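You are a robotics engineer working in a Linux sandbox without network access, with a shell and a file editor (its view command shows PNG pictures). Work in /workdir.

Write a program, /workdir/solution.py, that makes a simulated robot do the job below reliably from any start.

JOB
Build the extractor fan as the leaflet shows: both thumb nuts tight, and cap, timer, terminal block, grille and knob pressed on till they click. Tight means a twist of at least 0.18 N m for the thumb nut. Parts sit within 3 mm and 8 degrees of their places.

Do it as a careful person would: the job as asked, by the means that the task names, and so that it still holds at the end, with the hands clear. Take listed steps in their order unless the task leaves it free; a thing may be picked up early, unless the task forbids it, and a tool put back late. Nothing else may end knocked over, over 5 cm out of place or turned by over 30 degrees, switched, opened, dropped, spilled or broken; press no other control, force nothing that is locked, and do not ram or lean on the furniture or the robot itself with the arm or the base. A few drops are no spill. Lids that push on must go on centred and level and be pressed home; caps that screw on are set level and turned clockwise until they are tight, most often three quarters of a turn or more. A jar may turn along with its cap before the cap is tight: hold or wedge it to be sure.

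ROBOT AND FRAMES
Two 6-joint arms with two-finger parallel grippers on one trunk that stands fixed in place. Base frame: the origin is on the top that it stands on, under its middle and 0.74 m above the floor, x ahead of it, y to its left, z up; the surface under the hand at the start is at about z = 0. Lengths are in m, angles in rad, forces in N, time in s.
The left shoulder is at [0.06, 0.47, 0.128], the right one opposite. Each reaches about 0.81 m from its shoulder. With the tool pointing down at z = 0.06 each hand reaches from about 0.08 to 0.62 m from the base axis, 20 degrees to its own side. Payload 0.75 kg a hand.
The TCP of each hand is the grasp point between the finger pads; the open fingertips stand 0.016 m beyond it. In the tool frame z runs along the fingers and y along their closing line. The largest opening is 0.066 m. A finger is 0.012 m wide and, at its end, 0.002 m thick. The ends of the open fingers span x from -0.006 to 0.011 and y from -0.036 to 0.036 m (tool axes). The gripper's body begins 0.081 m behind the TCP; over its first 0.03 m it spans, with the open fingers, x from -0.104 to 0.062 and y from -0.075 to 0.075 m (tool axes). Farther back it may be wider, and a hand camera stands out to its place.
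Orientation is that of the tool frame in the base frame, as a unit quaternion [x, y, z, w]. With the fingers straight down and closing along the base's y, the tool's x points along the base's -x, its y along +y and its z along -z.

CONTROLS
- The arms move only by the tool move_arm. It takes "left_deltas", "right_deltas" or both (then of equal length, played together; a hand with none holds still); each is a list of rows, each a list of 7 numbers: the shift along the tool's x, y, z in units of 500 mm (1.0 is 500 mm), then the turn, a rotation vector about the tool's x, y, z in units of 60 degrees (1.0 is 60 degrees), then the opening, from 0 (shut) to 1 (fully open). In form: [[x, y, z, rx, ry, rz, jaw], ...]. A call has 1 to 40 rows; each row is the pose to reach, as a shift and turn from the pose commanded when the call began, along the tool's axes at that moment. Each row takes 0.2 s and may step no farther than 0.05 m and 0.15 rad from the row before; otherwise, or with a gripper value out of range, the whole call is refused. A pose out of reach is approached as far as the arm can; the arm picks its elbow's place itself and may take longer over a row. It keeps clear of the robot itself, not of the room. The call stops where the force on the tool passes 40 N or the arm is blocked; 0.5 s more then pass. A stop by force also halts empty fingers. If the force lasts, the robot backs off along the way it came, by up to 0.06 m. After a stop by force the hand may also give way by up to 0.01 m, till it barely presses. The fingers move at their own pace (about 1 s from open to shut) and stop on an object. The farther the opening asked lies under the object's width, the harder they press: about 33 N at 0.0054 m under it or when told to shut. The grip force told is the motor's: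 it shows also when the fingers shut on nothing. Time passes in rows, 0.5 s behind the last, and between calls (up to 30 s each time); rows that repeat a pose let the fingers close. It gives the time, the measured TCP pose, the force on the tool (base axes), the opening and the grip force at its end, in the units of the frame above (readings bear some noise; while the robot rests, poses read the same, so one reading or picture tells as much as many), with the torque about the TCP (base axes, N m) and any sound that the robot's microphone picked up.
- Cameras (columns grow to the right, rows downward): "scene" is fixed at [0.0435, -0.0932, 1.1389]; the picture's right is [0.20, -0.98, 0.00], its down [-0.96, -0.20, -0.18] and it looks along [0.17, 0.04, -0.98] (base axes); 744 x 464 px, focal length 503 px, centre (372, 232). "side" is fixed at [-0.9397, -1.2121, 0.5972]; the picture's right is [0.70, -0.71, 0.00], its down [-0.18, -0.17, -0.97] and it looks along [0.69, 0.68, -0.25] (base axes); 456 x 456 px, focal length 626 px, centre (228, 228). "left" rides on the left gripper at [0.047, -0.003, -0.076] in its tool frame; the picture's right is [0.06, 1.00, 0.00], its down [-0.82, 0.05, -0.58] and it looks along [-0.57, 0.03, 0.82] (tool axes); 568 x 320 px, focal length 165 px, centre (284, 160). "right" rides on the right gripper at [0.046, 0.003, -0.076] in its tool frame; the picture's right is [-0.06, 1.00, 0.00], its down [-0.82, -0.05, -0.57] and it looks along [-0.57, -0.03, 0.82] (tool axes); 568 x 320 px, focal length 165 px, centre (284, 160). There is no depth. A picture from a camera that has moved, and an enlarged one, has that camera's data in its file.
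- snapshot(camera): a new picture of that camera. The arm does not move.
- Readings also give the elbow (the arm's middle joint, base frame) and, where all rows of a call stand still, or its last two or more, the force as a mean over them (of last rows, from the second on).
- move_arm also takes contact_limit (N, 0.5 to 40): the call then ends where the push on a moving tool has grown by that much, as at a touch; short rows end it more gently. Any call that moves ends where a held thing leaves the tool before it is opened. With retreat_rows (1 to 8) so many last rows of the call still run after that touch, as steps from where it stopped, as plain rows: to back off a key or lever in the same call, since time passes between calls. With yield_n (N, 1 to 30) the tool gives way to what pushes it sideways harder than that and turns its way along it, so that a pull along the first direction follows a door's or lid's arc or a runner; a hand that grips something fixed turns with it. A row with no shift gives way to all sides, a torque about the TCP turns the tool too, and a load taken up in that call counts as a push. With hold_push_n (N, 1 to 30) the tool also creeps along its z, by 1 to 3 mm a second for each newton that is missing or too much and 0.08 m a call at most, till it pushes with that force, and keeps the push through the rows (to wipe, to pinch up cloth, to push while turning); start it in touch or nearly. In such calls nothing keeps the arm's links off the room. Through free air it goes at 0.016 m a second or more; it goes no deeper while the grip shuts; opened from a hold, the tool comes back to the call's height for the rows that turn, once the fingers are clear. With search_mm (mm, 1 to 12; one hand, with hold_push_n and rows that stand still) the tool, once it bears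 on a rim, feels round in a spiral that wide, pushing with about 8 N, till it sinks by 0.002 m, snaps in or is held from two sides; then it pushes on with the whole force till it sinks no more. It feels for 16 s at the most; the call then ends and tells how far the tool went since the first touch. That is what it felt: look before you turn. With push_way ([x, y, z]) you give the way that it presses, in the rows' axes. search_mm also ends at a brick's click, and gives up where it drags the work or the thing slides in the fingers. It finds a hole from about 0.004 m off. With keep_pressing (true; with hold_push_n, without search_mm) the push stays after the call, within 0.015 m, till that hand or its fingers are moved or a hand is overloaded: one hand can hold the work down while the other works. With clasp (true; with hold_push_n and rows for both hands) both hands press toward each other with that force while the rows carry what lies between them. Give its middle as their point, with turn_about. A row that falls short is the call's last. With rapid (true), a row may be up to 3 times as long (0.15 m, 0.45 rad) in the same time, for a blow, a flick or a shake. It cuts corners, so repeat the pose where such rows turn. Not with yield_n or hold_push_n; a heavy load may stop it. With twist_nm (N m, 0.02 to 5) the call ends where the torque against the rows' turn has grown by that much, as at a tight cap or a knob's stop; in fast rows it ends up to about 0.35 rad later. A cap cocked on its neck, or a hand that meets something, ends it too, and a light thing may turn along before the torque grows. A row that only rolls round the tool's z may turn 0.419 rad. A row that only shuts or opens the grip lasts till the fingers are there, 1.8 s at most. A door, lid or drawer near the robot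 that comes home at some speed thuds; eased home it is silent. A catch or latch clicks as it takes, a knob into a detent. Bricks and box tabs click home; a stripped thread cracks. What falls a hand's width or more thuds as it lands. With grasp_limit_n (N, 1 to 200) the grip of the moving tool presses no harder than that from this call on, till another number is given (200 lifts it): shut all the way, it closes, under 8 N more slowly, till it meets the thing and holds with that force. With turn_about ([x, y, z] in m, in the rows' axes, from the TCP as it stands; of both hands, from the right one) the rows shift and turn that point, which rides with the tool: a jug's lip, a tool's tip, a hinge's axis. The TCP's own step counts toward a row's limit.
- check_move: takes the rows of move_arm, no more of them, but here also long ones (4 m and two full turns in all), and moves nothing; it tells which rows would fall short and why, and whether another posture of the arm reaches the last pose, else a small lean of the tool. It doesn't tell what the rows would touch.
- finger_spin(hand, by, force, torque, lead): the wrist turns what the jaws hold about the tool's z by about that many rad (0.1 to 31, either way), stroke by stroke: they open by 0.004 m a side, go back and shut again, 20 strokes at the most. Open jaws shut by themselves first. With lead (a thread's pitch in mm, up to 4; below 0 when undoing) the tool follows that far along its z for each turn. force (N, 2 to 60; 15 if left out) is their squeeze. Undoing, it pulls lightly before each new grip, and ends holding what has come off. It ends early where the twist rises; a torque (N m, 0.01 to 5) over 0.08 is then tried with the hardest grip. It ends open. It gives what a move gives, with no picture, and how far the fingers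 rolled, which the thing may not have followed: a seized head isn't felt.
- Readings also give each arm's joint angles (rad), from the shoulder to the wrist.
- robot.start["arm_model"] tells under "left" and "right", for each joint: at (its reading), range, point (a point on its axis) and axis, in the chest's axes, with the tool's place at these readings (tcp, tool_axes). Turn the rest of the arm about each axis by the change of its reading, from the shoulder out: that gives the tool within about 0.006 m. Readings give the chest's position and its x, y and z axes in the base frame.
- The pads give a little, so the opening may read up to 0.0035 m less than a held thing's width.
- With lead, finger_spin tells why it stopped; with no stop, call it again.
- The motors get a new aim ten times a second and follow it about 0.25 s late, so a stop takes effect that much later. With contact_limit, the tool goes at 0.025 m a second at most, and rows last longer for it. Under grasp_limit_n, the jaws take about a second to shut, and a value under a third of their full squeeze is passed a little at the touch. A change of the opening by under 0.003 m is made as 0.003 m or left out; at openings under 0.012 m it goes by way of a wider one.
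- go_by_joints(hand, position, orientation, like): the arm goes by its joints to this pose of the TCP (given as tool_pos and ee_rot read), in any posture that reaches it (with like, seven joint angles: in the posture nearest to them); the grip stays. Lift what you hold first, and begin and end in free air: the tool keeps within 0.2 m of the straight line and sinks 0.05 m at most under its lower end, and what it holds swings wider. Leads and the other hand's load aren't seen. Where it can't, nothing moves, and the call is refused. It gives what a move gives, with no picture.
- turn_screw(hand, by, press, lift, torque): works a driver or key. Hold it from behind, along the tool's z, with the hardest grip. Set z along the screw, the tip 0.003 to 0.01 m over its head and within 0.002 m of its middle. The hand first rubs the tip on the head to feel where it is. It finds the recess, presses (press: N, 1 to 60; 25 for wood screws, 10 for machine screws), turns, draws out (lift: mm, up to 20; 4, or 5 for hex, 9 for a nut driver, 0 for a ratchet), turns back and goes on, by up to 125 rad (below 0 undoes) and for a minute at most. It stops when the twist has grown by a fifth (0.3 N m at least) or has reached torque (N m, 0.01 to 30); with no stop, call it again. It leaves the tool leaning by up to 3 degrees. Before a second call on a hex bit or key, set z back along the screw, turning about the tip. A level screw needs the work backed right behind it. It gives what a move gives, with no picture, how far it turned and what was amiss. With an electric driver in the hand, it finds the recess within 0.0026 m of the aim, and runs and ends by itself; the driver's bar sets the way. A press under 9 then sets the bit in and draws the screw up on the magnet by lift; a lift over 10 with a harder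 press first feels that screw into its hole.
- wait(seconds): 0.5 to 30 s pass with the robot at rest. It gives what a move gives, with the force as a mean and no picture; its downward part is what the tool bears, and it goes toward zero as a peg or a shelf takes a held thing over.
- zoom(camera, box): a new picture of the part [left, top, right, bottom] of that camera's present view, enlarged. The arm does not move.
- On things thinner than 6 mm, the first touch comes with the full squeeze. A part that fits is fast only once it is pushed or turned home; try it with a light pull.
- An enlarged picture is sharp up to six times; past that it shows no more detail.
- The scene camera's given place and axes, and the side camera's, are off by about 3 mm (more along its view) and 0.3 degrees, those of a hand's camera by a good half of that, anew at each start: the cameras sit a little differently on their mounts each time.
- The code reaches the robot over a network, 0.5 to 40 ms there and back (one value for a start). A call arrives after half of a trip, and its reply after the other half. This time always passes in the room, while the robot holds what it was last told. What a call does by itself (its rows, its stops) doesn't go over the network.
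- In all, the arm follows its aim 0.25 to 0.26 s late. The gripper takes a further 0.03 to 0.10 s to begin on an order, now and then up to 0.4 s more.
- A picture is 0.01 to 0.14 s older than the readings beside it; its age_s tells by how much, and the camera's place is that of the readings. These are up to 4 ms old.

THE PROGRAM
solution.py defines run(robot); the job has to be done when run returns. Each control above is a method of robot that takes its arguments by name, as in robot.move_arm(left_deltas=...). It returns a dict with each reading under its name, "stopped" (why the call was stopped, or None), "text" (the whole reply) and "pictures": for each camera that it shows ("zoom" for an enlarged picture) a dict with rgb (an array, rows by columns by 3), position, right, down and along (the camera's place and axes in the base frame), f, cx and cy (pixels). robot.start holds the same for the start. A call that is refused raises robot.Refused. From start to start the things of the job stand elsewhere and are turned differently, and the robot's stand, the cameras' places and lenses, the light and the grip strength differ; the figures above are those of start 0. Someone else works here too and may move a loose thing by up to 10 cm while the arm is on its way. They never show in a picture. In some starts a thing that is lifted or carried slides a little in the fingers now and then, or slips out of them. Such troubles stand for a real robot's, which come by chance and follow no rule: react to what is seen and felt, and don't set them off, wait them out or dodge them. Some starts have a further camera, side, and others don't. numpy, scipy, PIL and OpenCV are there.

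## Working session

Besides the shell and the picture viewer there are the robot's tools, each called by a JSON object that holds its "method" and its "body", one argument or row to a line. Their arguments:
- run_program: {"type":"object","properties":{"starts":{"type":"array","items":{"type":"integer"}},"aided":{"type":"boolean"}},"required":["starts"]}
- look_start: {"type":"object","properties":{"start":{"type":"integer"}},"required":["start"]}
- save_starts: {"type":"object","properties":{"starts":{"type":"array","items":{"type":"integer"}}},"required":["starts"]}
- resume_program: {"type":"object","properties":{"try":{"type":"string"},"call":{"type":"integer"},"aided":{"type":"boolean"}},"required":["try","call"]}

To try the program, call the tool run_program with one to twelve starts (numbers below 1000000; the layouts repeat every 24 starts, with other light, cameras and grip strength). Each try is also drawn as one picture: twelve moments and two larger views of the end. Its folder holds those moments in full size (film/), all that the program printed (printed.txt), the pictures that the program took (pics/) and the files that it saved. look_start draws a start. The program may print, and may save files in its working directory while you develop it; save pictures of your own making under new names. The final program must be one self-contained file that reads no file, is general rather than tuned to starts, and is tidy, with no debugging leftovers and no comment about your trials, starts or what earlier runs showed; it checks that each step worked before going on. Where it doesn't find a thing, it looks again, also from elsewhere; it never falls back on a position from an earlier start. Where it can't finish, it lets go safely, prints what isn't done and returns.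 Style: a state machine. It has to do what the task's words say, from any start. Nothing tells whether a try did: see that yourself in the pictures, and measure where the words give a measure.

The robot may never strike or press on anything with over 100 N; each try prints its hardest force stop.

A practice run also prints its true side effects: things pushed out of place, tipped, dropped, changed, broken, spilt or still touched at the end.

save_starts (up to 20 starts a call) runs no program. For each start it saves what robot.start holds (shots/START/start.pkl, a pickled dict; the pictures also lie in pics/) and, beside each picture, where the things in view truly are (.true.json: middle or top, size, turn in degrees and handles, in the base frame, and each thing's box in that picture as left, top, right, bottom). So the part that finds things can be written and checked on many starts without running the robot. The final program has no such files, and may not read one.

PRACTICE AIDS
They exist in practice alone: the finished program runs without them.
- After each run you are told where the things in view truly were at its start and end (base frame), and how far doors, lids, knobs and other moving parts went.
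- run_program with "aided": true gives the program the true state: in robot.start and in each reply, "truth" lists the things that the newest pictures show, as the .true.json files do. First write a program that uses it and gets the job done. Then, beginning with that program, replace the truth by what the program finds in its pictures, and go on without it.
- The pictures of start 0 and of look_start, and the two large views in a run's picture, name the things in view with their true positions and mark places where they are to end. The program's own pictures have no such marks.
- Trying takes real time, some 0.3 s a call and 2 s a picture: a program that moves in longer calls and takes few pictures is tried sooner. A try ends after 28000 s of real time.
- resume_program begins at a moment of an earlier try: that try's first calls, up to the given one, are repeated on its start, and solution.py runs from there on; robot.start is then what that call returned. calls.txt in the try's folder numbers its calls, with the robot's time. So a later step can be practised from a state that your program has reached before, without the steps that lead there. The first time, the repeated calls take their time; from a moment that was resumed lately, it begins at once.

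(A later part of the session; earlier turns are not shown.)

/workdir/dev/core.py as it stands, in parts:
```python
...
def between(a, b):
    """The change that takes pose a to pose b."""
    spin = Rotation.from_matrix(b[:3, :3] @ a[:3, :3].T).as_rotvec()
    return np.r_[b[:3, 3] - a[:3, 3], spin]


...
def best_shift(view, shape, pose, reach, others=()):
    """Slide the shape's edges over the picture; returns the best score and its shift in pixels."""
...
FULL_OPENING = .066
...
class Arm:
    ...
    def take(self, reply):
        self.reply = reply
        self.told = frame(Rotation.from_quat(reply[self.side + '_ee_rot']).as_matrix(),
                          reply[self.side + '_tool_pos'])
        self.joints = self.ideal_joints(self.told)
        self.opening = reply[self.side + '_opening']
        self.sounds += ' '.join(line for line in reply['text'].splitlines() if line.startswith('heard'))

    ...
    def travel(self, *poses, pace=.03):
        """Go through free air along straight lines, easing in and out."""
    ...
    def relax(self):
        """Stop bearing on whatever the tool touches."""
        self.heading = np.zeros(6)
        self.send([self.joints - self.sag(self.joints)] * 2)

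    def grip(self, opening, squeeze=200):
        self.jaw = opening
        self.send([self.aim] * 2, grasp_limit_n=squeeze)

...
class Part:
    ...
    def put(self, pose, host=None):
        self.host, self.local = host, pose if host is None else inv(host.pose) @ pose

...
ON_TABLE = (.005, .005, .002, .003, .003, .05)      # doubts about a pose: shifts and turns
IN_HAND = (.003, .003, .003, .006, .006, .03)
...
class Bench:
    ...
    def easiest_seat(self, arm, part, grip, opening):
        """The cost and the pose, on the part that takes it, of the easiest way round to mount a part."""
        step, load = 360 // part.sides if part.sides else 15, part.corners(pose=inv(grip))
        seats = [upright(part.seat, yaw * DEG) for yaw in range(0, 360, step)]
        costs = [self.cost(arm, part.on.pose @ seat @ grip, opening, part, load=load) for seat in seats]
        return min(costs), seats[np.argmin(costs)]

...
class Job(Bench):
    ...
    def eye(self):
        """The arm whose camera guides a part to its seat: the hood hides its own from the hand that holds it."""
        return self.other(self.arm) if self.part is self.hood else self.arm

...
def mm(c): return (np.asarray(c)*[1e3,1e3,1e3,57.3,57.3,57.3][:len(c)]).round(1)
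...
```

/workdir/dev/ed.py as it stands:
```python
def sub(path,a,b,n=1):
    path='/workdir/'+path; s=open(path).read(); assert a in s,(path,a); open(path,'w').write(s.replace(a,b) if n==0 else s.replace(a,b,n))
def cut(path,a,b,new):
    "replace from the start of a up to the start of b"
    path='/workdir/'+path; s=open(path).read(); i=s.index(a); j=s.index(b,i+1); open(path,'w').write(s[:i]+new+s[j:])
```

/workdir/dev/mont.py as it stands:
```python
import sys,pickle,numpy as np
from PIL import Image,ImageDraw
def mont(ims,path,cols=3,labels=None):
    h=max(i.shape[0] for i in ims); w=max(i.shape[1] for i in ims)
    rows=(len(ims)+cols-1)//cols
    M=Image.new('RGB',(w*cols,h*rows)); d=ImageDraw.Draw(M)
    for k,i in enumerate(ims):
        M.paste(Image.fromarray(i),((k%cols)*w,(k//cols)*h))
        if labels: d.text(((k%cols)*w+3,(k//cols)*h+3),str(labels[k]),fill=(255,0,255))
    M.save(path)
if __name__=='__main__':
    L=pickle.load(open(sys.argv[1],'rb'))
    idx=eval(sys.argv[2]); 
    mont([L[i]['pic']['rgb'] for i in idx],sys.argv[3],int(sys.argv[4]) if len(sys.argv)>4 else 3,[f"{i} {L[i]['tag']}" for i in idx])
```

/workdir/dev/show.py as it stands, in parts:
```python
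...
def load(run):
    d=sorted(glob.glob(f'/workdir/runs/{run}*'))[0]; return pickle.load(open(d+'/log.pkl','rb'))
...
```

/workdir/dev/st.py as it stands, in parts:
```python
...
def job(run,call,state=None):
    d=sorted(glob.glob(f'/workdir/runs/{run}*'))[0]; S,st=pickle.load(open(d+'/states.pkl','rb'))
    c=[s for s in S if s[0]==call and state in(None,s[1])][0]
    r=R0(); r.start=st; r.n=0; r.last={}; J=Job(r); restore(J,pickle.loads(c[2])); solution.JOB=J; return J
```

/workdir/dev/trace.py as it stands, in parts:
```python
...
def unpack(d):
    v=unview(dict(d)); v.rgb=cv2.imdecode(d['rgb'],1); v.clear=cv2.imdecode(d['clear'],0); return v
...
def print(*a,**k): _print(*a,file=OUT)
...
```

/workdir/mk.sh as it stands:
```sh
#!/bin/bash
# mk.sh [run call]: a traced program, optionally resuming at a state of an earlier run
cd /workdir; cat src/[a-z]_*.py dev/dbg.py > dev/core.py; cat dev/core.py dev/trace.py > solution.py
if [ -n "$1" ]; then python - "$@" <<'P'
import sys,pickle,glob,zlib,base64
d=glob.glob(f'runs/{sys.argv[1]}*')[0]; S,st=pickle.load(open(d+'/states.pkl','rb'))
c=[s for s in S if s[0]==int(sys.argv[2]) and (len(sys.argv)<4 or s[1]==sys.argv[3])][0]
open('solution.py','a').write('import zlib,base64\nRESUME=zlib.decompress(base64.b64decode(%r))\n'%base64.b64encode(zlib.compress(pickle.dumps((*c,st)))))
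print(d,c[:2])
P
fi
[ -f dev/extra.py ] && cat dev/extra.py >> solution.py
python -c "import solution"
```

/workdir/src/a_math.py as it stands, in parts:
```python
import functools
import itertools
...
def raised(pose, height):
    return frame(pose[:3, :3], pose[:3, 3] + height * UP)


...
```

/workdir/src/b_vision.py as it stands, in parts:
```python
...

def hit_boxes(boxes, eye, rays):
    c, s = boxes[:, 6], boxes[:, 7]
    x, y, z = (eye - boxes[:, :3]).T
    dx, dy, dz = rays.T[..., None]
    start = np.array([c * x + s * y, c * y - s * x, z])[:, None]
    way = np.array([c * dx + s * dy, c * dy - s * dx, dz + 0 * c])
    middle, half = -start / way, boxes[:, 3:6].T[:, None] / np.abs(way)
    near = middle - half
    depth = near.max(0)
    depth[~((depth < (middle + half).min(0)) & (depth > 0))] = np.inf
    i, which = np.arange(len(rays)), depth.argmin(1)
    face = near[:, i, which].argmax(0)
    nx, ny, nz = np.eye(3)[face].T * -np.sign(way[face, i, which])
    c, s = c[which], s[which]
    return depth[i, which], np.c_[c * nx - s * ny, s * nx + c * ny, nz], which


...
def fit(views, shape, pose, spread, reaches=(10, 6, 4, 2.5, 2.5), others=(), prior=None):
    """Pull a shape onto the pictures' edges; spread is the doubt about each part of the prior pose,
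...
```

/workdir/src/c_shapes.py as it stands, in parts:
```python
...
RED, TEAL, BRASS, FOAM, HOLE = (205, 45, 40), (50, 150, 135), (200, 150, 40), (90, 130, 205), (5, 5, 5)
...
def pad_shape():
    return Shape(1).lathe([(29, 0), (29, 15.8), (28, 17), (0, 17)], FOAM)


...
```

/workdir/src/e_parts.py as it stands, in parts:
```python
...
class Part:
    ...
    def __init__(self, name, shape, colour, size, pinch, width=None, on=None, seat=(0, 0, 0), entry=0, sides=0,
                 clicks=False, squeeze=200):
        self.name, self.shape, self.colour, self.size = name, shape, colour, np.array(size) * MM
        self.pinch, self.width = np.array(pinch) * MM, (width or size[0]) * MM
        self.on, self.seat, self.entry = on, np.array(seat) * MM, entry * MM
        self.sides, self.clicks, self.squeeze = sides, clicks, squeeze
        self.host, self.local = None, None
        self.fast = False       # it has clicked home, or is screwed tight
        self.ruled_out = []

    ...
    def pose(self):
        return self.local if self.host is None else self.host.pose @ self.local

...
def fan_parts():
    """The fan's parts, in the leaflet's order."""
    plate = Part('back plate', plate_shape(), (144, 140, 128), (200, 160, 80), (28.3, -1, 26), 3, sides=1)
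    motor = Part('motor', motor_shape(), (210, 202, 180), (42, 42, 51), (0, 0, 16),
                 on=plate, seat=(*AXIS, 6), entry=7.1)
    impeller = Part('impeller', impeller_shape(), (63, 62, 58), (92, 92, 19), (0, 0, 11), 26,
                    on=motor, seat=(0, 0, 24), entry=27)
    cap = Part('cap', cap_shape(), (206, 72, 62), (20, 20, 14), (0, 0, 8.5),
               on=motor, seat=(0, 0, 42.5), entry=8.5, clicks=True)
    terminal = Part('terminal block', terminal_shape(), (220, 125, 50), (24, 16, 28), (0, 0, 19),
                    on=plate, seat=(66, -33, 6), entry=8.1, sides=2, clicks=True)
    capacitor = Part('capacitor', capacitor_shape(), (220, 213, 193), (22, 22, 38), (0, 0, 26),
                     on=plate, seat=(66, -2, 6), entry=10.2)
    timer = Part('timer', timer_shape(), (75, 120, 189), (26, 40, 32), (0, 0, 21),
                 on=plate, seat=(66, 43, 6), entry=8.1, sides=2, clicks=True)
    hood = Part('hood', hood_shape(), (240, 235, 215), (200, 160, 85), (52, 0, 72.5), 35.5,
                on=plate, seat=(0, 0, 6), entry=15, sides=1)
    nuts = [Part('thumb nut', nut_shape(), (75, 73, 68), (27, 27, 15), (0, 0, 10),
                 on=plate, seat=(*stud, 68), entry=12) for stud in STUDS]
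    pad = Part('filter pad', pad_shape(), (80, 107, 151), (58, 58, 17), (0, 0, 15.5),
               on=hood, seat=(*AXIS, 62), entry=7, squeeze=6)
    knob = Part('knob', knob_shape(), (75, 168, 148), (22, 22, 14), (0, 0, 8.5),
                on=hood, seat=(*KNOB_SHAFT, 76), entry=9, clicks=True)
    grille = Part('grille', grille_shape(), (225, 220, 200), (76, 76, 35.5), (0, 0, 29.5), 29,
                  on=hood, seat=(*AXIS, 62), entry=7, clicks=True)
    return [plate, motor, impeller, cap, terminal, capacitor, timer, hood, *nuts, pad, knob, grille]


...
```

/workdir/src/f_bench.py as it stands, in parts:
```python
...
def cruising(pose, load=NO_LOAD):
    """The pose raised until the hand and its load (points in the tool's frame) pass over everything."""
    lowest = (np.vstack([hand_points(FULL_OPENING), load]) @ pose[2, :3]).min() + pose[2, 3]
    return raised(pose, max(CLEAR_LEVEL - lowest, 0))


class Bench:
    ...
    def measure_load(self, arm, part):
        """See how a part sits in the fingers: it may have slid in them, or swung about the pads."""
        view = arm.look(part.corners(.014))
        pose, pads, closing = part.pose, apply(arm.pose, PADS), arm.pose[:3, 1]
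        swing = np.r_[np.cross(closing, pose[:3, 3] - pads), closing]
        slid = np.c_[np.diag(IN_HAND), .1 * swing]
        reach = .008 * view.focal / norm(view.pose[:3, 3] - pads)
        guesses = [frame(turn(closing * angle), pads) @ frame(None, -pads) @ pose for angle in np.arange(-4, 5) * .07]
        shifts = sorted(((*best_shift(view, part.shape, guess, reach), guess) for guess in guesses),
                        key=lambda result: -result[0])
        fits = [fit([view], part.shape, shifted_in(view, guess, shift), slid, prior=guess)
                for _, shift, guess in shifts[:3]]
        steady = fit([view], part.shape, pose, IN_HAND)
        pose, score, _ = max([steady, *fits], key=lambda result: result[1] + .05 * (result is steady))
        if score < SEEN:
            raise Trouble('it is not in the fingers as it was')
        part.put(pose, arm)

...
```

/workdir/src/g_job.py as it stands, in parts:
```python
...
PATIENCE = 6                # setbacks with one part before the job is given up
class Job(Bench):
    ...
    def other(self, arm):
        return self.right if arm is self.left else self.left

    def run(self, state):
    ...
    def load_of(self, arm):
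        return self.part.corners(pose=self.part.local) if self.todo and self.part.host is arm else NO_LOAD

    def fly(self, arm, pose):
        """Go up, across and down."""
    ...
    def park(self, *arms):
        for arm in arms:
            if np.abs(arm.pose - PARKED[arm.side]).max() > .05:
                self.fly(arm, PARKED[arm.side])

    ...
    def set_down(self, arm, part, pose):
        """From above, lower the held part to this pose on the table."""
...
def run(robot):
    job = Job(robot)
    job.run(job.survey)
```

```bash
cd /workdir && cat src/g_job.py; cat dev/show.py dev/st.py dev/ed.py dev/dbg.py
```

```text
# ---------------------------------------------------------------- the job

PARKED = {'left': tool_pose([.36, .52, .2]), 'right': tool_pose([.36, -.47, .2])}
STANDING_LEANS = (-40, -35, -30, 50, 55, 60)        # leans of a grip that can tip a part upright
PROBES = ((0, 0), (0, 0), (.9, 0), (-.9, 0), (0, .9), (0, -.9), (1.2, 1.2), (-1.2, -1.2), (1.2, -1.2), (-1.2, 1.2))
TIGHT = .26                 # N m: the twist that a nut is given, well over the least that will do
PATIENCE = 6                # setbacks with one part before the job is given up


class Job(Bench):
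    """The state machine: each state is a method that returns the next state."""

    def __init__(self, robot):
        super().__init__(robot)
        self.todo = list(self.parts)
        self.calibrated, self.setbacks = [], 0
        self.arm = self.left                        # the arm at work
        self.grip = self.opening = self.spot = None         # how the part is taken, and where it is set down
        self.taken_from = self.held_width = None

    @property
    def part(self):
        return self.todo[0]

    @property
    def eye(self):
        """The arm whose camera guides a part to its seat: the hood hides its own from the hand that holds it."""
        return self.other(self.arm) if self.part is self.hood else self.arm

    def other(self, arm):
        return self.right if arm is self.left else self.left

    def run(self, state):
        while state:
            try:
                state = state()
            except (Trouble, self.robot.Refused) as trouble:
                print(f'{self.part.name}: {trouble}')
                self.setbacks += 1
                state = self.recover

    def load_of(self, arm):
        return self.part.corners(pose=self.part.local) if self.todo and self.part.host is arm else NO_LOAD

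    def fly(self, arm, pose):
        """Go up, across and down."""
        load = self.load_of(arm)
        if arm.astray:
            arm.travel(cruising(arm.pose, load), pace=.015)
            arm.regain_aim()
        way = [cruising(arm.pose, load), cruising(pose, load), pose]
        arm.travel(*[b for a, b in zip([arm.pose] + way, way) if np.abs(a - b).max() > .002] or [pose])

    def park(self, *arms):
        for arm in arms:
            if np.abs(arm.pose - PARKED[arm.side]).max() > .05:
                self.fly(arm, PARKED[arm.side])

    def take_up(self, arm, part, tool, opening):
        """Come down over a part, look once more, grip it and lift it a little."""
        grip, above = inv(part.pose) @ tool, max(.04, part.size[2] - part.pinch[2] + .01)
        arm.jaw = opening
        self.fly(arm, raised(tool, above))
        self.measure(arm, part, ON_TABLE)
        if norm((part.pose @ grip - tool)[:3, 3]) > .004:
            arm.travel(raised(part.pose @ grip, above))
        arm.settle(part.pose @ grip, MM)
        arm.grip(0, part.squeeze)
        if not -.003 < opening - arm.opening < .02 or arm.opening < .001:
            raise Trouble('the fingers did not close on it')
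        self.taken_from, self.held_width = part.pose, arm.opening
        part.put(part.pose, arm)
        arm.travel(raised(arm.pose, .028), pace=.01)
        self.measure_load(arm, part)

    def let_go(self, arm, part, host=None):
        arm.relax()
        part.put(part.pose, host)
        arm.grip(min(arm.opening + .01, FULL_OPENING))
        arm.travel(raised(arm.pose, .045), pace=.01)

    def set_down(self, arm, part, pose):
        """From above, lower the held part to this pose on the table."""
        arm.travel(raised(pose @ inv(part.local), .02))
        self.measure_load(arm, part)
        arm.settle(raised(pose @ inv(part.local), .002), .002)
        arm.push(max(part.pose[2, 3] - pose[2, 3], 0), 1.5)
        self.let_go(arm, part)
        part.put(frame(pose[:3, :3], [*part.pose[:2, 3], pose[2, 3]]))

    def carry_over(self, arm, part, pose):
        """Bring the held part high over this pose, and see how it has come through."""
        self.fly(arm, cruising(pose @ inv(part.local), self.load_of(arm)))
        self.measure_load(arm, part)

    # -- the states

    def survey(self):
        """With the arms out of the way, see where everything is."""
        self.park(*self.arms)
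        self.take_stock(self.scene_view())
        if not self.plate.known:
            raise Trouble('the back plate is not in sight')
        if self.left not in self.calibrated:
            return self.learn_left
        if self.part is self.plate:
            return self.place_plate
        if self.right not in self.calibrated:
            return self.learn_right
        if not self.part.known:
            raise Trouble('it is not in sight')
        return self.inspect

    def learn_left(self):
        seen_at = self.plate.pose
        self.calibrate(self.left, (.015, .015, 1e-5, 1e-5, 1e-5, .02))
        self.park(self.left)
        self.correct_scene(seen_at)
        self.calibrated.append(self.left)
        return self.survey

    def learn_right(self):
        self.calibrate(self.right, [1e-5] * 6)
        self.calibrated.append(self.right)
        return self.survey

    def place_plate(self):
        """Bring the back plate to where both arms reach all of it."""
        arm, plate = self.left, self.plate
        self.arm = arm
        goal = self.building_site()
        grips = [hand_at(plate.pinch, yaw * DEG) for yaw in (86, 266)]
        grip = min(grips, key=lambda g: max(abs(arm.joints_for(pose @ g)[5]) for pose in (plate.pose, goal)))
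        self.take_up(arm, plate, plate.pose @ grip, .018)
        grip, start = inv(plate.local), upright(self.taken_from[:3, 3], yaw_of(plate.pose))
        over = upright(goal[:3, 3], yaw_of(start))
        swing = (arm.joints_for(goal @ grip) - arm.joints_for(over @ grip))[5]
        swing += wrapped(yaw_of(goal) - yaw_of(over) - swing)
        way = [*np.linspace(start, over, 6), *(over @ upright((0, 0, 0), a) for a in np.linspace(0, swing, 19)[1:])]
        swept = np.vstack([apply(pose, footprint(plate, .003)) for pose in way])
        height = next((h for h in (.028, .05, .07) if self.crowding(swept + (h - .01) * UP, plate) < np.inf), .11)
        arm.travel(*[raised(pose, height) @ grip for pose in (start, over)], pace=.02)
        arm.travel(*[raised(pose, height) @ grip for pose in way[11::6]])
        self.set_down(arm, plate, goal)
        self.measure(arm, plate, ON_TABLE)
        return self.done

    def building_site(self):
        """A free place for the back plate, with the hood's box toward the robot."""
        plate, wanted = self.plate, np.array([.275, .095, 0])
        offsets = itertools.product(np.arange(-4, 5) * .01, np.arange(-5, 6) * .01, [0])
        for offset in sorted(offsets, key=norm):
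            pose = upright(wanted + offset, np.pi)
            studs = [cruising(hand_at(apply(pose, nut.seat))) for nut in self.nuts]
            if (all(self.left.reaches(raised(stud, .01), .1) for stud in studs)
                    and self.crowding(apply(pose, footprint(plate, .01) + .009 * UP), plate) == 0):
                return pose
        raise Trouble('there is no room for it')

    def inspect(self):
        """Take a close look at the next part."""
        part = self.part
        views = [(*self.viewpoint(arm, part.middle, .06 + part.size[0] / 2), arm) for arm in self.arms]
        cost, pose, arm = min(views, key=lambda view: view[0] + (view[2].sign * part.middle[1] > 0) * 10)
        if cost == np.inf:
            raise Trouble('it is out of reach')
        self.arm, arm.jaw = arm, FULL_OPENING
        self.park(self.other(arm))
        self.fly(arm, pose)
        view = arm.look(part.corners(.025))
        score, pose = recognise(view, part, self.floor_under(part.middle), .012, self.neighbours(part))
        if score < SEEN:
            part.ruled_out.append(part.pose[:3, 3])
            part.local = None
            raise Trouble('it is not where it was seen')
        part.put(pose)
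        return self.find_top if part.sides == 2 else self.plan

    def find_top(self):
        """Tell a block's top from its foot."""
        arm, part = self.arm, self.part
        flip = frame(np.diag([1, -1, -1]), part.size * UP)
        if not stands(part):
            ends = [(*self.viewpoint(arm, part.middle, .07, [bearing(-pose[:3, 2])], (20, 35)), pose)
                    for pose in (part.pose, part.pose @ flip)]
            cost, tool, pose = min(ends, key=lambda end: end[0])
            part.put(pose)
            self.fly(arm, tool)
        if not self.top_is_marked(arm, part):
            part.put(part.pose @ flip)
        return self.plan

    def plan(self):
        """Choose the arm and the grip: straight to the seat if that can be, else by way of a free spot."""
        part = self.part
        if stands(part):
            for leans, arm in itertools.product([[0]] + [[20, -20, 30, -30]] * (part not in self.nuts), self.arms):
                ways = [(cost + self.easiest_seat(arm, part, grip, opening)[0], grip, opening)
                        for cost, grip, opening in self.grips(arm, part, leans)[:24]]
                cost, self.grip, self.opening = min(ways, key=lambda way: way[0], default=(np.inf, None, None))
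                if cost < np.inf:
                    self.arm, self.spot = arm, None
                    return self.pick

        def handy(spot):
            return .27 < norm((spot - self.left.shoulder)[:2]) < .53

        turns = [turn_z(yaw * DEG) for yaw in range(0, 360, 30)]
        as_it_lies = [t @ part.pose[:3, :3] for t in turns]
        for arm in self.arms:
            for leans, attitudes in ((() if stands(part) else STANDING_LEANS, turns), ((0, 25), as_it_lies)):
                grips = [way for way in self.grips(arm, part, leans) if (attitudes[0] @ way[1][:3, 2])[2] < -.45][:3]
                way = grips and self.easiest_spot(arm, part, grips, attitudes, handy)
                if way:
                    self.arm, (self.grip, self.opening, self.spot) = arm, way
                    return self.pick
        raise Trouble('there is no way to take it')

    def pick(self):
        self.park(self.other(self.arm))
        self.take_up(self.arm, self.part, self.part.pose @ self.grip, self.opening)
        return self.mount if self.spot is None else self.relay

    def relay(self):
        """Set the part down where it can be taken better."""
        self.carry_over(self.arm, self.part, self.spot)
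        self.set_down(self.arm, self.part, self.spot)
        return self.inspect

    def choose_seat(self):
        cost, seat = self.easiest_seat(self.arm, self.part, inv(self.part.local), self.arm.opening + .01)
        if cost == np.inf:
            raise Trouble('it sits badly in the fingers')
        return seat

    def mount(self):
        """Bring the part over its seat and feel it in."""
        arm, part, eye = self.arm, self.part, self.eye
        if eye is not arm:
            eye.jaw = FULL_OPENING
            self.fly(eye, hand_at(self.plate.middle, eye.sign * np.pi / 2, 45 * DEG) @ frame(None, (-.03, 0, -.17)))
            self.measure(eye, self.plate, ON_TABLE)
        self.carry_over(arm, part, part.on.pose @ self.choose_seat())
        self.measure(eye, self.plate, ON_TABLE)
        seat = self.choose_seat()
        for probe in PROBES:
            arm.travel(raised(part.on.pose @ seat @ inv(part.local), part.entry + .016), pace=.015)
            if eye is arm:
                self.measure(arm, self.plate, ON_TABLE)
                self.measure_load(arm, part)
            else:
                self.measure(eye, part, ASKEW)
            goal = part.on.pose @ seat
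            tool = moved(goal, np.r_[probe, 0, 0, 0, 0] * MM) @ inv(part.local)
            arm.settle(raised(tool, part.entry + .0025))
            arm.push(max(arm.pose[2, 3] - tool[2, 3] - part.entry + .002, 0), 2)
            height = part.pose[2, 3] - goal[2, 3]
            if height < part.entry - .0012:
                break
        else:
            raise Trouble('it does not go in')
        arm.sounds = ''
        arm.push(max(height - .0055 * (part in self.nuts), 0), 2)
        part.fast = part.clicks and arm.push_to_click(20)
        self.let_go(arm, part, part.on)
        return self.check

    def steady(self):
        """With the other hand, hold the fan down, so that it cannot turn along with the nut."""
        helper, stud, ways = self.other(self.arm), self.part.middle, []
        spots = apply(self.hood.pose, list(itertools.product((-.08, -.04, 0, .02, .08), (-.06, -.03, .06), [.066])))
        for spot, yaw, lean in itertools.product(spots, range(0, 360, 30), (30, 45)):
            pose = tool_pose(spot, yaw * DEG, lean * DEG) @ frame(None, -TIP)
            points = apply(pose, hand_points(0.)) - stud
            gap = (norm(points[:, :2], axis=1) - np.where(points[:, 2] > .06, .125, .055)).min()
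            if gap > .015 and norm(spot - stud) > .1:
                ways.append((self.cost(helper, raised(pose, .008), 0.) - 20 * min(gap, .05), pose))
        cost, pose = min(ways, key=lambda way: way[0])
        if cost == np.inf:
            raise Trouble('the other hand cannot reach the fan')
        helper.jaw = 0
        self.fly(helper, raised(pose, .02))
        helper.settle(raised(pose, .003), .003)
        helper.push(.005, 6)
        return self.tighten

    def tighten(self):
        """Screw the nut down, stroke by stroke, until it takes the twist that is asked for."""
        arm, nut, idle, torques = self.arm, self.part, [], [0., 0.]
        tools = [tool_pose(nut.middle, yaw * DEG) for yaw in range(0, 360, 10)]
        axes = min((t for t in tools if arm.reaches(t, .1)), key=lambda t: arm.sign * arm.joints_for(t)[5])[:3, :3]
        for _ in range(12):
            arm.travel(frame(axes, apply(nut.pose, nut.pinch) + .045 * UP))
            self.measure(arm, self.plate, ON_TABLE)
            self.measure(arm, nut, ON_TABLE)
            arm.settle(frame(axes, apply(nut.pose, nut.pinch) + PADS[2] * UP))
            arm.grip(0)
            if abs(arm.opening - nut.width) > .004:
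                raise Trouble('the fingers did not close on it')
            loose = (nut.local[:3, 3] - nut.seat)[2] > .0022
            while arm.sign * arm.joints[5] < 2.7 and np.mean(torques[-2:]) < TIGHT:
                step = 1.9 if loose else np.clip(3.5 * (TIGHT - max(torques[-2:])), .12, 1)
                torque = arm.twist(min(step, 2.8 - arm.sign * arm.joints[5]))
                idle += [torque] * int(loose)
                torques.append(torque - np.median(idle or [.07]))
            nut.fast = np.mean(torques[-2:]) >= TIGHT
            self.let_go(arm, nut, nut.on)
            if nut.fast:
                return self.check
        raise Trouble('it does not get tight')

    def press(self):
        """Press the part home with the shut fingertips."""
        arm, part = self.arm, self.part
        poses = [tool_pose(apply(part.pose, part.size * UP), yaw * DEG, lean * DEG) @ frame(None, -TIP)
                 for yaw in range(0, 360, 30) for lean in (0, 15)]
        pose = min(poses, key=lambda pose: self.cost(arm, raised(pose, .004), 0.))
        arm.jaw, arm.sounds = 0, ''
        self.fly(arm, raised(pose, .02))
        arm.settle(raised(pose, .003), MM)
        arm.push(.003 + max((part.local[:3, 3] - part.seat)[2], 0), 2)
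        arm.push_to_click(32)
        part.fast = True
        arm.relax()
        arm.jaw = part.width + .01
        arm.travel(raised(arm.pose, .045), pace=.01)
        return self.check

    def check(self):
        """See how the part sits, and what it still needs."""
        part, eye = self.part, self.eye
        if part is self.hood:
            part.put(part.pose)
        else:
            self.measure(eye, self.plate, ON_TABLE)
        self.measure(eye, part, ASKEW)
        part.put(part.pose, part.on)
        *aside, height = part.local[:3, 3] - part.seat
        centred = norm(aside) < .0025 and tilt_of(part.local) < 7 * DEG and height < part.entry
        if centred and part in self.nuts and not part.fast:
            return self.steady
        if centred and part.clicks and not part.fast:
            return self.press
        if not centred or abs(height) > .0025:
            part.put(part.pose)
            raise Trouble('it does not sit right')
        part.put(part.on.pose @ upright([*part.local[:2, 3], part.seat[2]], yaw_of(part.local)), part.on)
        return self.done

    def done(self):
        print(f'{self.todo.pop(0).name}: in place')
        self.setbacks = 0
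        return self.survey if self.todo else self.finish

    def recover(self):
        """After a setback, put back what is still held, and begin that step anew."""
        arm, part = self.arm, self.part
        if self.setbacks > PATIENCE + 2:
            return None
        if part.host is arm:
            arm.take(self.robot.wait(seconds=1.))
            if arm.opening > max(self.held_width - .004, .001):
                self.park(self.other(arm))
                self.carry_over(arm, part, self.taken_from)
                self.set_down(arm, part, self.taken_from)
            else:
                part.host = part.local = None
        if arm.jaw == 0:
            arm.grip(min(arm.opening + .01, FULL_OPENING))
        return self.survey if self.setbacks <= PATIENCE else self.finish

    def finish(self):
        self.park(*self.arms)


def footprint(part, margin):
    """Points all over the ground that a part covers."""
    x, y = (np.linspace(-half, half, int(half / .005)) for half in part.size[:2] / 2 + margin)
    return np.array(list(itertools.product(x, y, [0.])))


def run(robot):
    job = Job(robot)
    job.run(job.survey)
# show.py run idx... : overlay pictures of log entries -> pics/show.png
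import sys,glob,pickle
sys.path[:0]=['/workdir','/workdir/dev']
from solution import *
from mont import mont
def load(run):
    d=sorted(glob.glob(f'/workdir/runs/{run}*'))[0]; return pickle.load(open(d+'/log.pkl','rb'))
P=fan_parts()+trays()
def items(e):
    if e['tag']=='stock': return [(p.shape,w[1]) for p,w in zip(P,e['world']) if w[1] is not None]
    if e['tag']=='cal': return [(P[0].shape,e['M'])]
    return [(next(p for p in P if p.name==e['tag']).shape,e['M'])]
if __name__=='__main__':
    L=load(sys.argv[1]); ims=[];lab=[]
    raw='-r' in sys.argv; idx=[int(a) for a in sys.argv[2:] if a[0]!='-']
    for i in idx:
        e=L[i]; v=unpack(e['view']); sc=1.4 if len(idx)*(1+raw)>1 else 2
        if raw: ims.append(cv2.resize(v.rgb,None,fx=sc,fy=sc,interpolation=cv2.INTER_CUBIC)); lab.append(f"{i} {e['tag']}")
        ims.append(draw(v,items(e),sc)); lab.append(f"{i} {e['tag']}")
    mont(ims,'/workdir/pics/show.png',min(2,len(ims)),lab)
import sys; sys.path[:0]=['/workdir/dev']
from show import *
import solution, builtins; print=builtins.print
class R0:
    class Refused(Exception): pass
def job(run,call,state=None):
    d=sorted(glob.glob(f'/workdir/runs/{run}*'))[0]; S,st=pickle.load(open(d+'/states.pkl','rb'))
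    c=[s for s in S if s[0]==call and state in(None,s[1])][0]
    r=R0(); r.start=st; r.n=0; r.last={}; J=Job(r); restore(J,pickle.loads(c[2])); solution.JOB=J; return J
def sub(path,a,b,n=1):
    path='/workdir/'+path; s=open(path).read(); assert a in s,(path,a); open(path,'w').write(s.replace(a,b) if n==0 else s.replace(a,b,n))
def cut(path,a,b,new):
    "replace from the start of a up to the start of b"
    path='/workdir/'+path; s=open(path).read(); i=s.index(a); j=s.index(b,i+1); open(path,'w').write(s[:i]+new+s[j:])
# ---- development helpers
import pickle,time
np.set_printoptions(precision=4,suppress=True,linewidth=200)
LOG=[]
def log(tag,view=None,**kw):
    if view is not None:
        view.blurs={}
        kw.update(view={k:(v.copy() if k=='pose' else v) for k,v in view.__dict__.items()})
    LOG.append(dict(tag=tag,**kw))
def save(): pickle.dump(LOG,open('log.pkl','wb'))
def unview(d):
    v=View.__new__(View); v.__dict__.update(d); v.blurs={}; return v
def mm(c): return (np.asarray(c)*[1e3,1e3,1e3,57.3,57.3,57.3][:len(c)]).round(1)
def draw(view,items,scale=1.5,others=()):
    im=cv2.resize(view.rgb,None,fx=scale,fy=scale,interpolation=cv2.INTER_CUBIC)
    m=cv2.resize(view.clear,None,fx=scale,fy=scale)==0; im[m]=im[m]//2+np.array([40,0,0],np.uint8)
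    for shape,M in items:
        e=Edges(view,shape,M,others,3000)
        for (u,v),k in zip(view.project(apply(M,e.points))*scale,np.isnan(e.steps[:,0])):
            cv2.circle(im,(int(u*16-8),int(v*16-8)),10,(0,255,255) if k else (255,0,255),-1,cv2.LINE_AA,4)
    return im
def true_pose(t): return upright([*t['centre'][:2],t.get('foot_top_z',[0])[0]],t.get('yaw',0)*DEG)
```

View /workdir/start0/pics/000_scene.png

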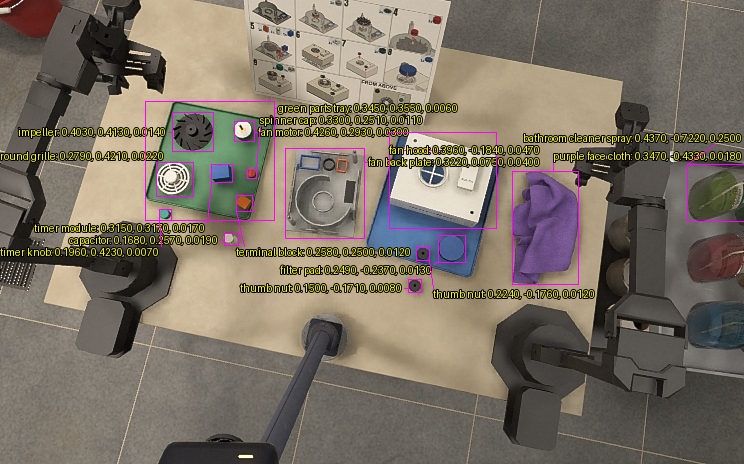

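```bash
cd /workdir && tail -30 runs/024_start0/trace.txt | cut -c1-200; python - <<'P'
import sys; sys.path[:0]=['/workdir','/workdir/dev']
from show import *
import builtins
L=load('024')
for i,e in enumerate(L):
    if e['tag']=='filter pad': builtins.print(i,[k for k in e if k in('load','rec','doubt')])
P
```

```text
    rec 23 filter pad 0.28 [-0.4 -0.1  8.5] tilt 0
[920] plan filter pad t=1662
[920] pick filter pad t=1662
    see 24 filter pad 0.28 0.28 [-0.6 -0.6 -0.6 -0.  -0.  -0. ]
    settle 3 [-0.1  0.5 -0.4 -0.1  0.  -0.2]
    grip 0.0504 5.2
    load 25 filter pad 0.13 (0.18) [0. 0. 0. 0. 0. 0.]
filter pad: it is not in the fingers as it was
[928] recover filter pad t=1676
    load 26 filter pad 0.11 (0.16) [-0. -0. -0.  0.  0.  0.]
filter pad: it is not in the fingers as it was
[931] recover filter pad t=1680
    load 27 filter pad 0.11 (0.10) [0. 0. 0. 0. 0. 0.]
filter pad: it is not in the fingers as it was
[934] recover filter pad t=1683
    load 28 filter pad 0.11 (0.16) [0. 0. 0. 0. 0. 0.]
filter pad: it is not in the fingers as it was
[937] recover filter pad t=1686
    load 29 filter pad 0.11 (0.16) [-0.  0.  0.  0.  0.  0.]
filter pad: it is not in the fingers as it was
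[940] recover filter pad t=1689
    load 30 filter pad 0.12 (0.16) [0. 0. 0. 0. 0. 0.]
filter pad: it is not in the fingers as it was
[943] recover filter pad t=1692
    load 31 filter pad 0.11 (0.16) [-0. -0. -0.  0.  0.  0.]
filter pad: it is not in the fingers as it was
[946] recover filter pad t=1695
    load 32 filter pad 0.11 (0.16) [ 0. -0.  0.  0.  0.  0.]
filter pad: it is not in the fingers as it was
[949] recover filter pad t=1698
19 ['rec']
20 ['doubt']
21 ['load']
23 ['rec']
24 ['doubt']
25 ['load']
26 ['load']
27 ['load']
28 ['load']
29 ['load']
30 ['load']
31 ['load']
32 ['load']
```

```bash
cd /workdir && python dev/show.py 024 24 25 -r
```

```text
(no output)
```

View /workdir/pics/show.png

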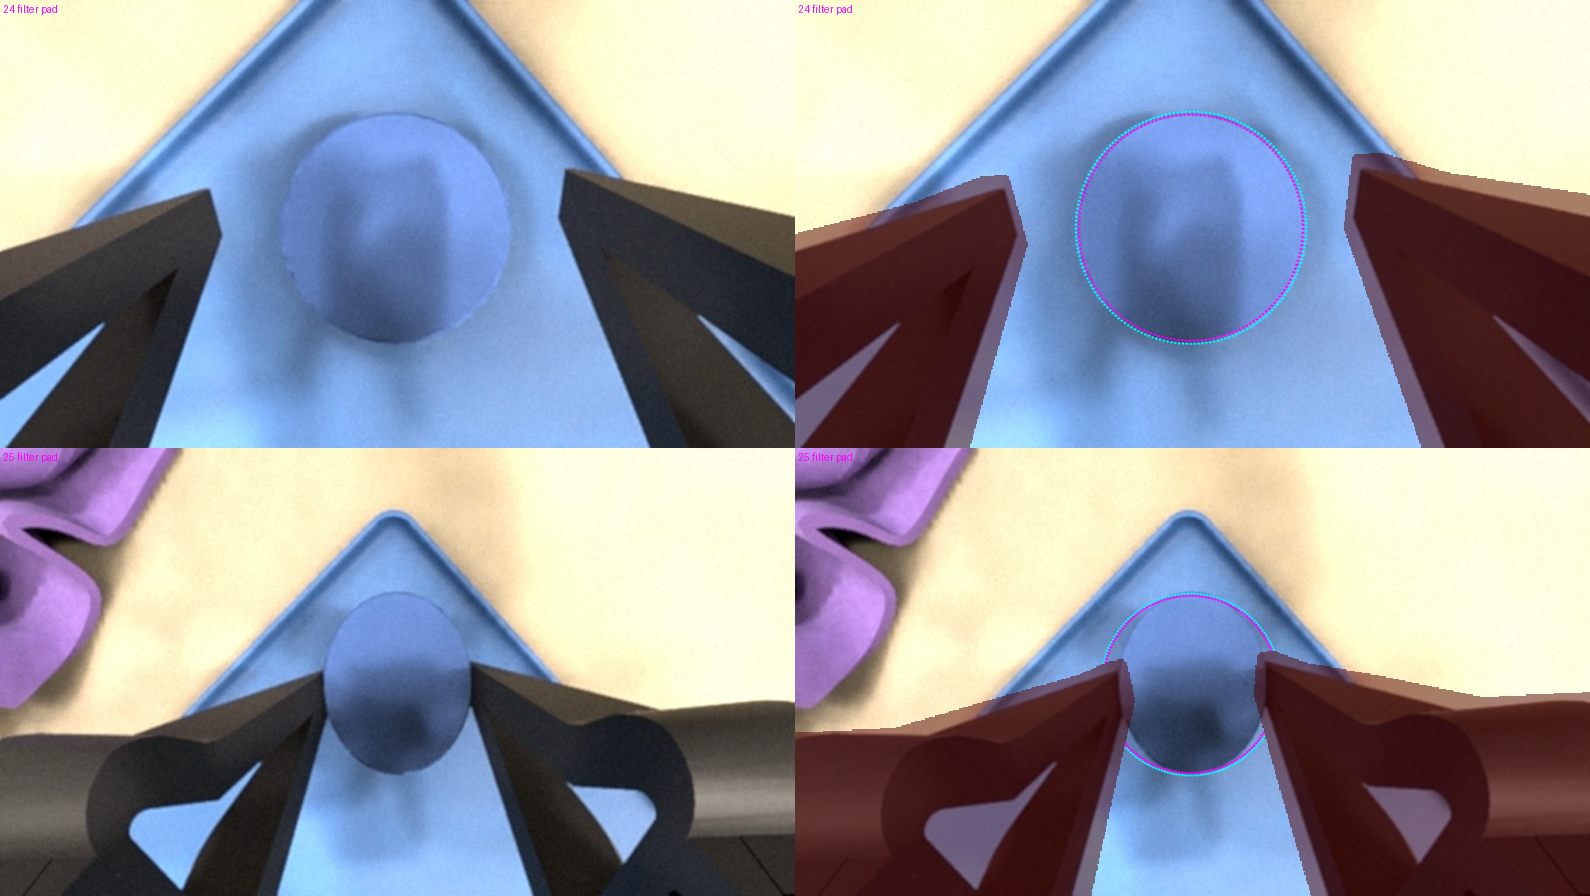

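```bash
cd /workdir && python - <<'P'
import sys; sys.path[:0]=['/workdir/dev']
from ed import *
sub('src/b_vision.py','''def hit_boxes(''','''class Squashed:
    """A shape pressed thinner along one axis."""

    def __init__(self, shape, axis, ratio):
        self.shape, self.points, self.soft = shape, shape.points, shape.soft
        self.squash = np.eye(3) - (1 - ratio) * np.outer(axis, axis)

    def outline(self, eye):
        return [vectors @ self.squash for vectors in self.shape.outline(eye @ inv(self.squash))]

    def cast(self, eye, rays):
        return self.shape.cast(eye @ inv(self.squash), rays @ inv(self.squash))


def hit_boxes(''')
sub('src/c_shapes.py',"[(29, 0), (29, 15.8), (28, 17), (0, 17)], FOAM)","[(29, 0), (29, 16.3), (0, 16.3)], FOAM)")
P
./mk.sh; python - <<'P'
import sys; sys.path[:0]=['/workdir','/workdir/dev']
from show import *
import builtins; print=builtins.print
L=load('024')
sh=pad_shape()
for i in (19,20,23,24):
    e=L[i]; v=unpack(e['view']); r=fit([v],sh,e['M'],ON_TABLE); print(i,r[1],mm(between(e['M'],r[0])),mm(r[0][:3,3]))
for i in (21,25,26,27,30):
    e=L[i]; v=unpack(e['view']); ax=e['M'][:3,:3].T@e['load'][:3,1]
    for k in (.76,.8,.84,.88):
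        r=fit([v],Squashed(sh,ax,k),e['M'],IN_HAND); print(i,k,'%.2f'%r[1],mm(between(e['M'],r[0])))
P
grep -n "opening\|grip " runs/024_start0/calls.txt | tail -3 | cut -c1-200; grep "grip 0.05\|grip 0.04" runs/024_start0/trace.txt
```

```text
19 0.4632711413481356 [ 0.7  0.7 -1.6  0.  -0.   0.1] [ 251.5 -237.8    2.8]
20 0.3671524203858901 [ 0.3  0.1 -1.9 -0.  -0.  -0. ] [ 251.3 -238.     2.4]
23 0.4363224043343545 [ 0.2  0.2 -1.4  0.  -0.   0.3] [ 252.  -237.     2.6]
24 0.39301784254674094 [ 0.4 -0.  -2.2  0.  -0.   0. ] [ 251.6 -237.8    1.2]
21 0.76 0.32 [-0.4 -0.1 -0.1  0.  -0.  -1. ]
21 0.8 0.46 [-0.4 -0.1 -0.3  0.  -0.  -2.5]
21 0.84 0.56 [-0.  -0.4 -1.4  0.   0.  -0.8]
21 0.88 0.44 [ 0.3 -0.8 -2.4  0.   0.  -0.4]
25 0.76 0.35 [-0.4  0.1  1.3  0.  -0.  -1.4]
25 0.8 0.51 [-0.9  0.3  0.7  0.  -0.  -2.3]
25 0.84 0.53 [-0.9  0.1 -0.2  0.   0.  -2.1]
25 0.88 0.41 [-0.1 -0.4 -1.9 -0.   0.   0.8]
26 0.76 0.32 [-0.8  0.7  0.5  0.  -0.  -0.5]
26 0.8 0.65 [-0.7  0.6  0.1  0.  -0.1 -1.2]
26 0.84 0.79 [-0.8  0.4 -1.2  0.   0.  -1.2]
26 0.88 0.38 [-0.7  0.3 -1.8 -0.   0.  -0.5]
27 0.76 0.32 [-0.9  0.7  0.7  0.  -0.  -0.4]
27 0.8 0.63 [-0.8  0.6  0.4  0.  -0.1 -1.3]
27 0.84 0.81 [-0.9  0.4 -1.   0.   0.  -1.2]
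27 0.88 0.38 [-0.8  0.3 -1.5 -0.   0.  -0.4]
30 0.76 0.33 [-1.   0.8  0.8  0.  -0.  -0.5]
30 0.8 0.64 [-0.9  0.7  0.5  0.  -0.1 -1.2]
30 0.84 0.80 [-0.9  0.5 -0.9  0.   0.  -1.2]
30 0.88 0.38 [-0.9  0.4 -1.6 -0.   0.  -0.5]
    grip 0.0521 3.1
    grip 0.0504 5.2
```

```bash
cd /workdir && python - <<'P'
import sys; sys.path[:0]=['/workdir/dev']
from ed import *
sub('src/a_math.py','import functools','import contextlib\nimport functools')
sub('src/f_bench.py','''        swing = np.r_[np.cross(closing''','''        shape = part.shape
        if part.soft:
            shape = Squashed(shape, closing @ pose[:3, :3], np.clip(arm.opening / part.width, .5, 1))
        swing = np.r_[np.cross(closing''')
sub('src/f_bench.py','best_shift(view, part.shape, guess, reach), guess)','best_shift(view, shape, guess, reach), guess)')
sub('src/f_bench.py','fits = [fit([view], part.shape, shifted_in','fits = [fit([view], shape, shifted_in')
sub('src/f_bench.py','steady = fit([view], part.shape,','steady = fit([view], shape,')
sub('src/e_parts.py','clicks=False, squeeze=200):','clicks=False, soft=False):')
sub('src/e_parts.py','self.sides, self.clicks, self.squeeze = sides, clicks, squeeze','self.sides, self.clicks, self.soft = sides, clicks, soft')
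sub('src/e_parts.py','entry=7, squeeze=6)','entry=7, soft=True)')
sub('src/g_job.py','arm.grip(0, part.squeeze)','arm.grip(0, SOFT_SQUEEZE if part.soft else 200)')
sub('src/g_job.py','PATIENCE = 6 ','SOFT_SQUEEZE = 6            # N\nPATIENCE = 6 ')
sub('src/g_job.py','''        if not -.003 < opening - arm.opening < .02 or''','''        if not -.003 < opening - arm.opening < .02 + .01 * part.soft or''')
cut('src/g_job.py','    def run(self, state):','    def load_of(','''    def run(self, state):
        while state:
            try:
                state = state()
            except (Trouble, self.robot.Refused) as trouble:
                print(f'{self.part.name}: {trouble}')
                self.setbacks += 1
                state = self.recover if self.setbacks <= PATIENCE else self.give_up

''')
cut('src/g_job.py','    def recover(self):','def footprint','''    def put_back(self):
        """Return what is still held to where it was taken from, and open the hands."""
        arm, part = self.arm, self.part
        if part.host is arm:
            arm.take(self.robot.wait(seconds=1.))
            if arm.opening > max(self.held_width * (.7 if part.soft else .8), .001):
                self.park(self.other(arm))
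                self.fly(arm, cruising(self.taken_from @ inv(part.local), self.load_of(arm)))
                self.set_down(arm, part, self.taken_from, sure=False)
            else:
                part.host = part.local = None
        for arm in self.arms:
            if arm.jaw == 0:
                arm.relax()
                arm.grip(min(arm.opening + .01, FULL_OPENING))

    def recover(self):
        """After a setback, begin that step anew."""
        self.put_back()
        return self.survey

    def give_up(self):
        for step in (self.put_back, self.finish):
            with contextlib.suppress(Trouble, self.robot.Refused):
                step()
        print('Not done:', ', '.join(part.name for part in self.todo))

    def finish(self):
        self.park(*self.arms)


''')
sub('src/g_job.py','''    def set_down(self, arm, part, pose):
        """From above, lower the held part to this pose on the table."""
        arm.travel(raised(pose @ inv(part.local), .02))
        self.measure_load(arm, part)
''','''    def set_down(self, arm, part, pose, sure=True):
        """From above, lower the held part to this pose on the table."""
        arm.travel(raised(pose @ inv(part.local), .02))
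        with contextlib.suppress(*[] if sure else [Trouble]):
            self.measure_load(arm, part)
''')
P
./mk.sh 024 906 pick
```

```text
runs/024_start0 (906, 'pick')
```

{"method": "resume_program", "body": {
  "try": "024_start0",
  "call": 906,
  "aided": true
}}

```text
start 0: the program ran to its end; ended at 1671 s after 26 calls; force stops 0; side effects: fan filter is still touched; picture: runs/025_start0/film.png
truly, at the start (base frame, m): fan back plate middle [0.322, 0.075, 0.04], turned 5.0 degrees; fan motor middle [0.426, 0.293, 0.03], turned 31.0 degrees; impeller middle [0.403, 0.413, 0.014], turned -90.0 degrees; capacitor middle [0.168, 0.257, 0.019], turned 132.0 degrees; fan hood middle [0.396, -0.184, 0.047], turned -95.0 degrees; filter pad middle [0.249, -0.237, 0.013], turned -95.0 degrees; spinner cap middle [0.33, 0.251, 0.011], turned 60.0 degrees; timer module middle [0.315, 0.317, 0.017], turned -70.0 degrees; terminal block middle [0.258, 0.25, 0.012], turned -20.0 degrees; thumb nut middle [0.15, -0.171, 0.008], turned 99.0 degrees; thumb nut middle [0.224, -0.176, 0.012], turned -31.0 degrees; round grille middle [0.279, 0.421, 0.022], turned -90.0 degrees; timer knob middle [0.196, 0.423, 0.007], turned 125.0 degrees; purple face cloth middle [0.347, -0.433, 0.018], its own corners [[0.353, -0.424, 0.003], [0.462, -0.379, 0.003], [0.301, -0.505, 0.003], [0.203, -0.389, 0.004]], 34% lying open; bathroom cleaner spray middle [0.437, -0.722, 0.25], turned -8.0 degrees; green parts tray middle [0.345, 0.355, 0.006], turned -90.0 degrees
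truly, at the end (base frame, m): fan back plate middle [0.274, 0.108, 0.04], turned -179.0 degrees; impeller middle [0.298, 0.108, 0.039], turned -137.0 degrees; fan hood middle [0.274, 0.107, 0.047], turned -179.0 degrees; filter pad middle [0.356, -0.469, 0.188], turned -133.0 degrees; spinner cap middle [0.298, 0.108, 0.055], turned 89.0 degrees; thumb nut middle [0.191, 0.168, 0.076], turned -64.0 degrees; thumb nut middle [0.357, 0.047, 0.074], turned -108.0 degrees; round grille middle [0.279, 0.421, 0.022], turned -90.0 degrees; timer knob middle [0.196, 0.423, 0.007], turned 125.0 degrees; purple face cloth middle [0.347, -0.433, 0.018], its own corners [[0.353, -0.424, 0.003], [0.462, -0.379, 0.003], [0.301, -0.505, 0.003], [0.203, -0.389, 0.004]], 34% lying open; green parts tray middle [0.345, 0.355, 0.006], turned -90.0 degrees; bathroom cleaner spray middle [0.437, -0.722, 0.25], turned -8.0 degrees; sanitiser spray middle [0.308, -0.731, 0.25], turned -5.0 degrees; glass cleaner spray middle [0.178, -0.74, 0.25], turned -6.0 degrees; blue parts tray middle [0.346, -0.18, 0.006], turned -95.0 degrees; glass cleaner trigger middle [0.144, -0.736, 0.342], turned to -0.0 degrees (shut 0.0, open 20.0)
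truly, parts that move: brown carton left bottom flap turns from 90 (shut) to 0 (open) degrees: 0 at the start, 0 to 0 on the way, 0 at the end; brown carton front bottom flap turns from 90 (shut) to 0 (open) degrees: 0 at the start, 0 to 0 on the way, 0 at the end; brown carton back wall turns from 90 (shut) to 0 (open) degrees: 178 at the start, 178 to 178 on the way, 178 at the end; glass cleaner trigger turns from 0 (shut) to 20 (open) degrees: -0 at the start, -0 to -0 on the way, -0 at the end
filter pad: it sits badly in the fingers
filter pad: it is not in sight
filter pad: it is not in sight
filter pad: it is not in sight
filter pad: it is not in sight
filter pad: it is not in sight
filter pad: it is not in sight
Not done: filter pad, knob, grille
 left: ['filter pad', 'knob', 'grille']
```

```bash
cd /workdir && cut -c1-200 runs/025_start0/trace.txt | head -40; python - <<'P'
import sys; sys.path[:0]=['/workdir/dev']
from st import *
J=job('025',906,'pick')
print(J.arm.side, J.spot, mm(J.grip[:3,3]), J.opening)
P
```

```text
[906] pick filter pad t=1639
    see 0 filter pad 0.36 0.36 [ 0.7  0.2 -1.9 -0.  -0.  -0. ]
    settle 3 [-0.3  0.2 -1.5 -0.  -0.   0.1]
    grip 0.0513 3.8
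    load 1 filter pad 0.54 (0.53) [ 2.   0.4 -0.1 -0.7 -0.   1.3]
[914] mount filter pad t=1650
filter pad: it sits badly in the fingers
[914] recover filter pad t=1650
    load 2 filter pad 0.43 (0.42) [ 0.   0.1  0.2 -1.   0.   1.7]
    settle 3 [ 0.7  0.3  0.8  0.3 -0.4 -0. ]
    push 2.7 1.5 [ 0.4  0.2 -3.1  0.  -0.1 -0.2] [ -49.  -343.6  -65.3] [-0.3, 0.6, 8.2]
[925] survey filter pad t=1665
    stock 3 [('filter pad', None)]
filter pad: it is not in sight
[927] recover filter pad t=1669
[927] survey filter pad t=1669
    stock 4 [('filter pad', None)]
filter pad: it is not in sight
[928] recover filter pad t=1669
[928] survey filter pad t=1669
    stock 5 [('filter pad', None)]
filter pad: it is not in sight
[929] recover filter pad t=1669
[929] survey filter pad t=1669
    stock 6 [('filter pad', None)]
filter pad: it is not in sight
[930] recover filter pad t=1669
[930] survey filter pad t=1669
    stock 7 [('filter pad', None)]
filter pad: it is not in sight
[931] recover filter pad t=1669
[931] survey filter pad t=1669
    stock 8 [('filter pad', None)]
filter pad: it is not in sight
[932] give_up filter pad t=1669
[932] finish filter pad t=1669
Not done: filter pad, knob, grille
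right None [ 5.7  5.7 22.4] 0.066
```

```bash
cd /workdir && python - <<'P'
import sys; sys.path[:0]=['/workdir/dev']
from ed import *
sub('src/g_job.py','''        cost, seat = self.easiest_seat(self.arm, self.part, inv(self.part.local), self.arm.opening + .01)
''','''        grip = raised(inv(self.part.local), .003)
        cost, seat = self.easiest_seat(self.arm, self.part, grip, self.released(self.arm, self.part))
''')
sub('src/g_job.py','''    def let_go(self, arm, part, host=None):
        arm.relax()
        part.put(part.pose, host)
        arm.grip(min(arm.opening + .01, FULL_OPENING))
''','''    def released(self, arm, part):
        """The opening that lets a part go."""
        return FULL_OPENING if part.soft else min(arm.opening + .01, FULL_OPENING)

    def let_go(self, arm, part, host=None):
        arm.relax()
        part.put(part.pose, host)
        arm.grip(self.released(arm, part))
''')
P
./mk.sh 024 906 pick
```

```text
runs/024_start0 (906, 'pick')
```

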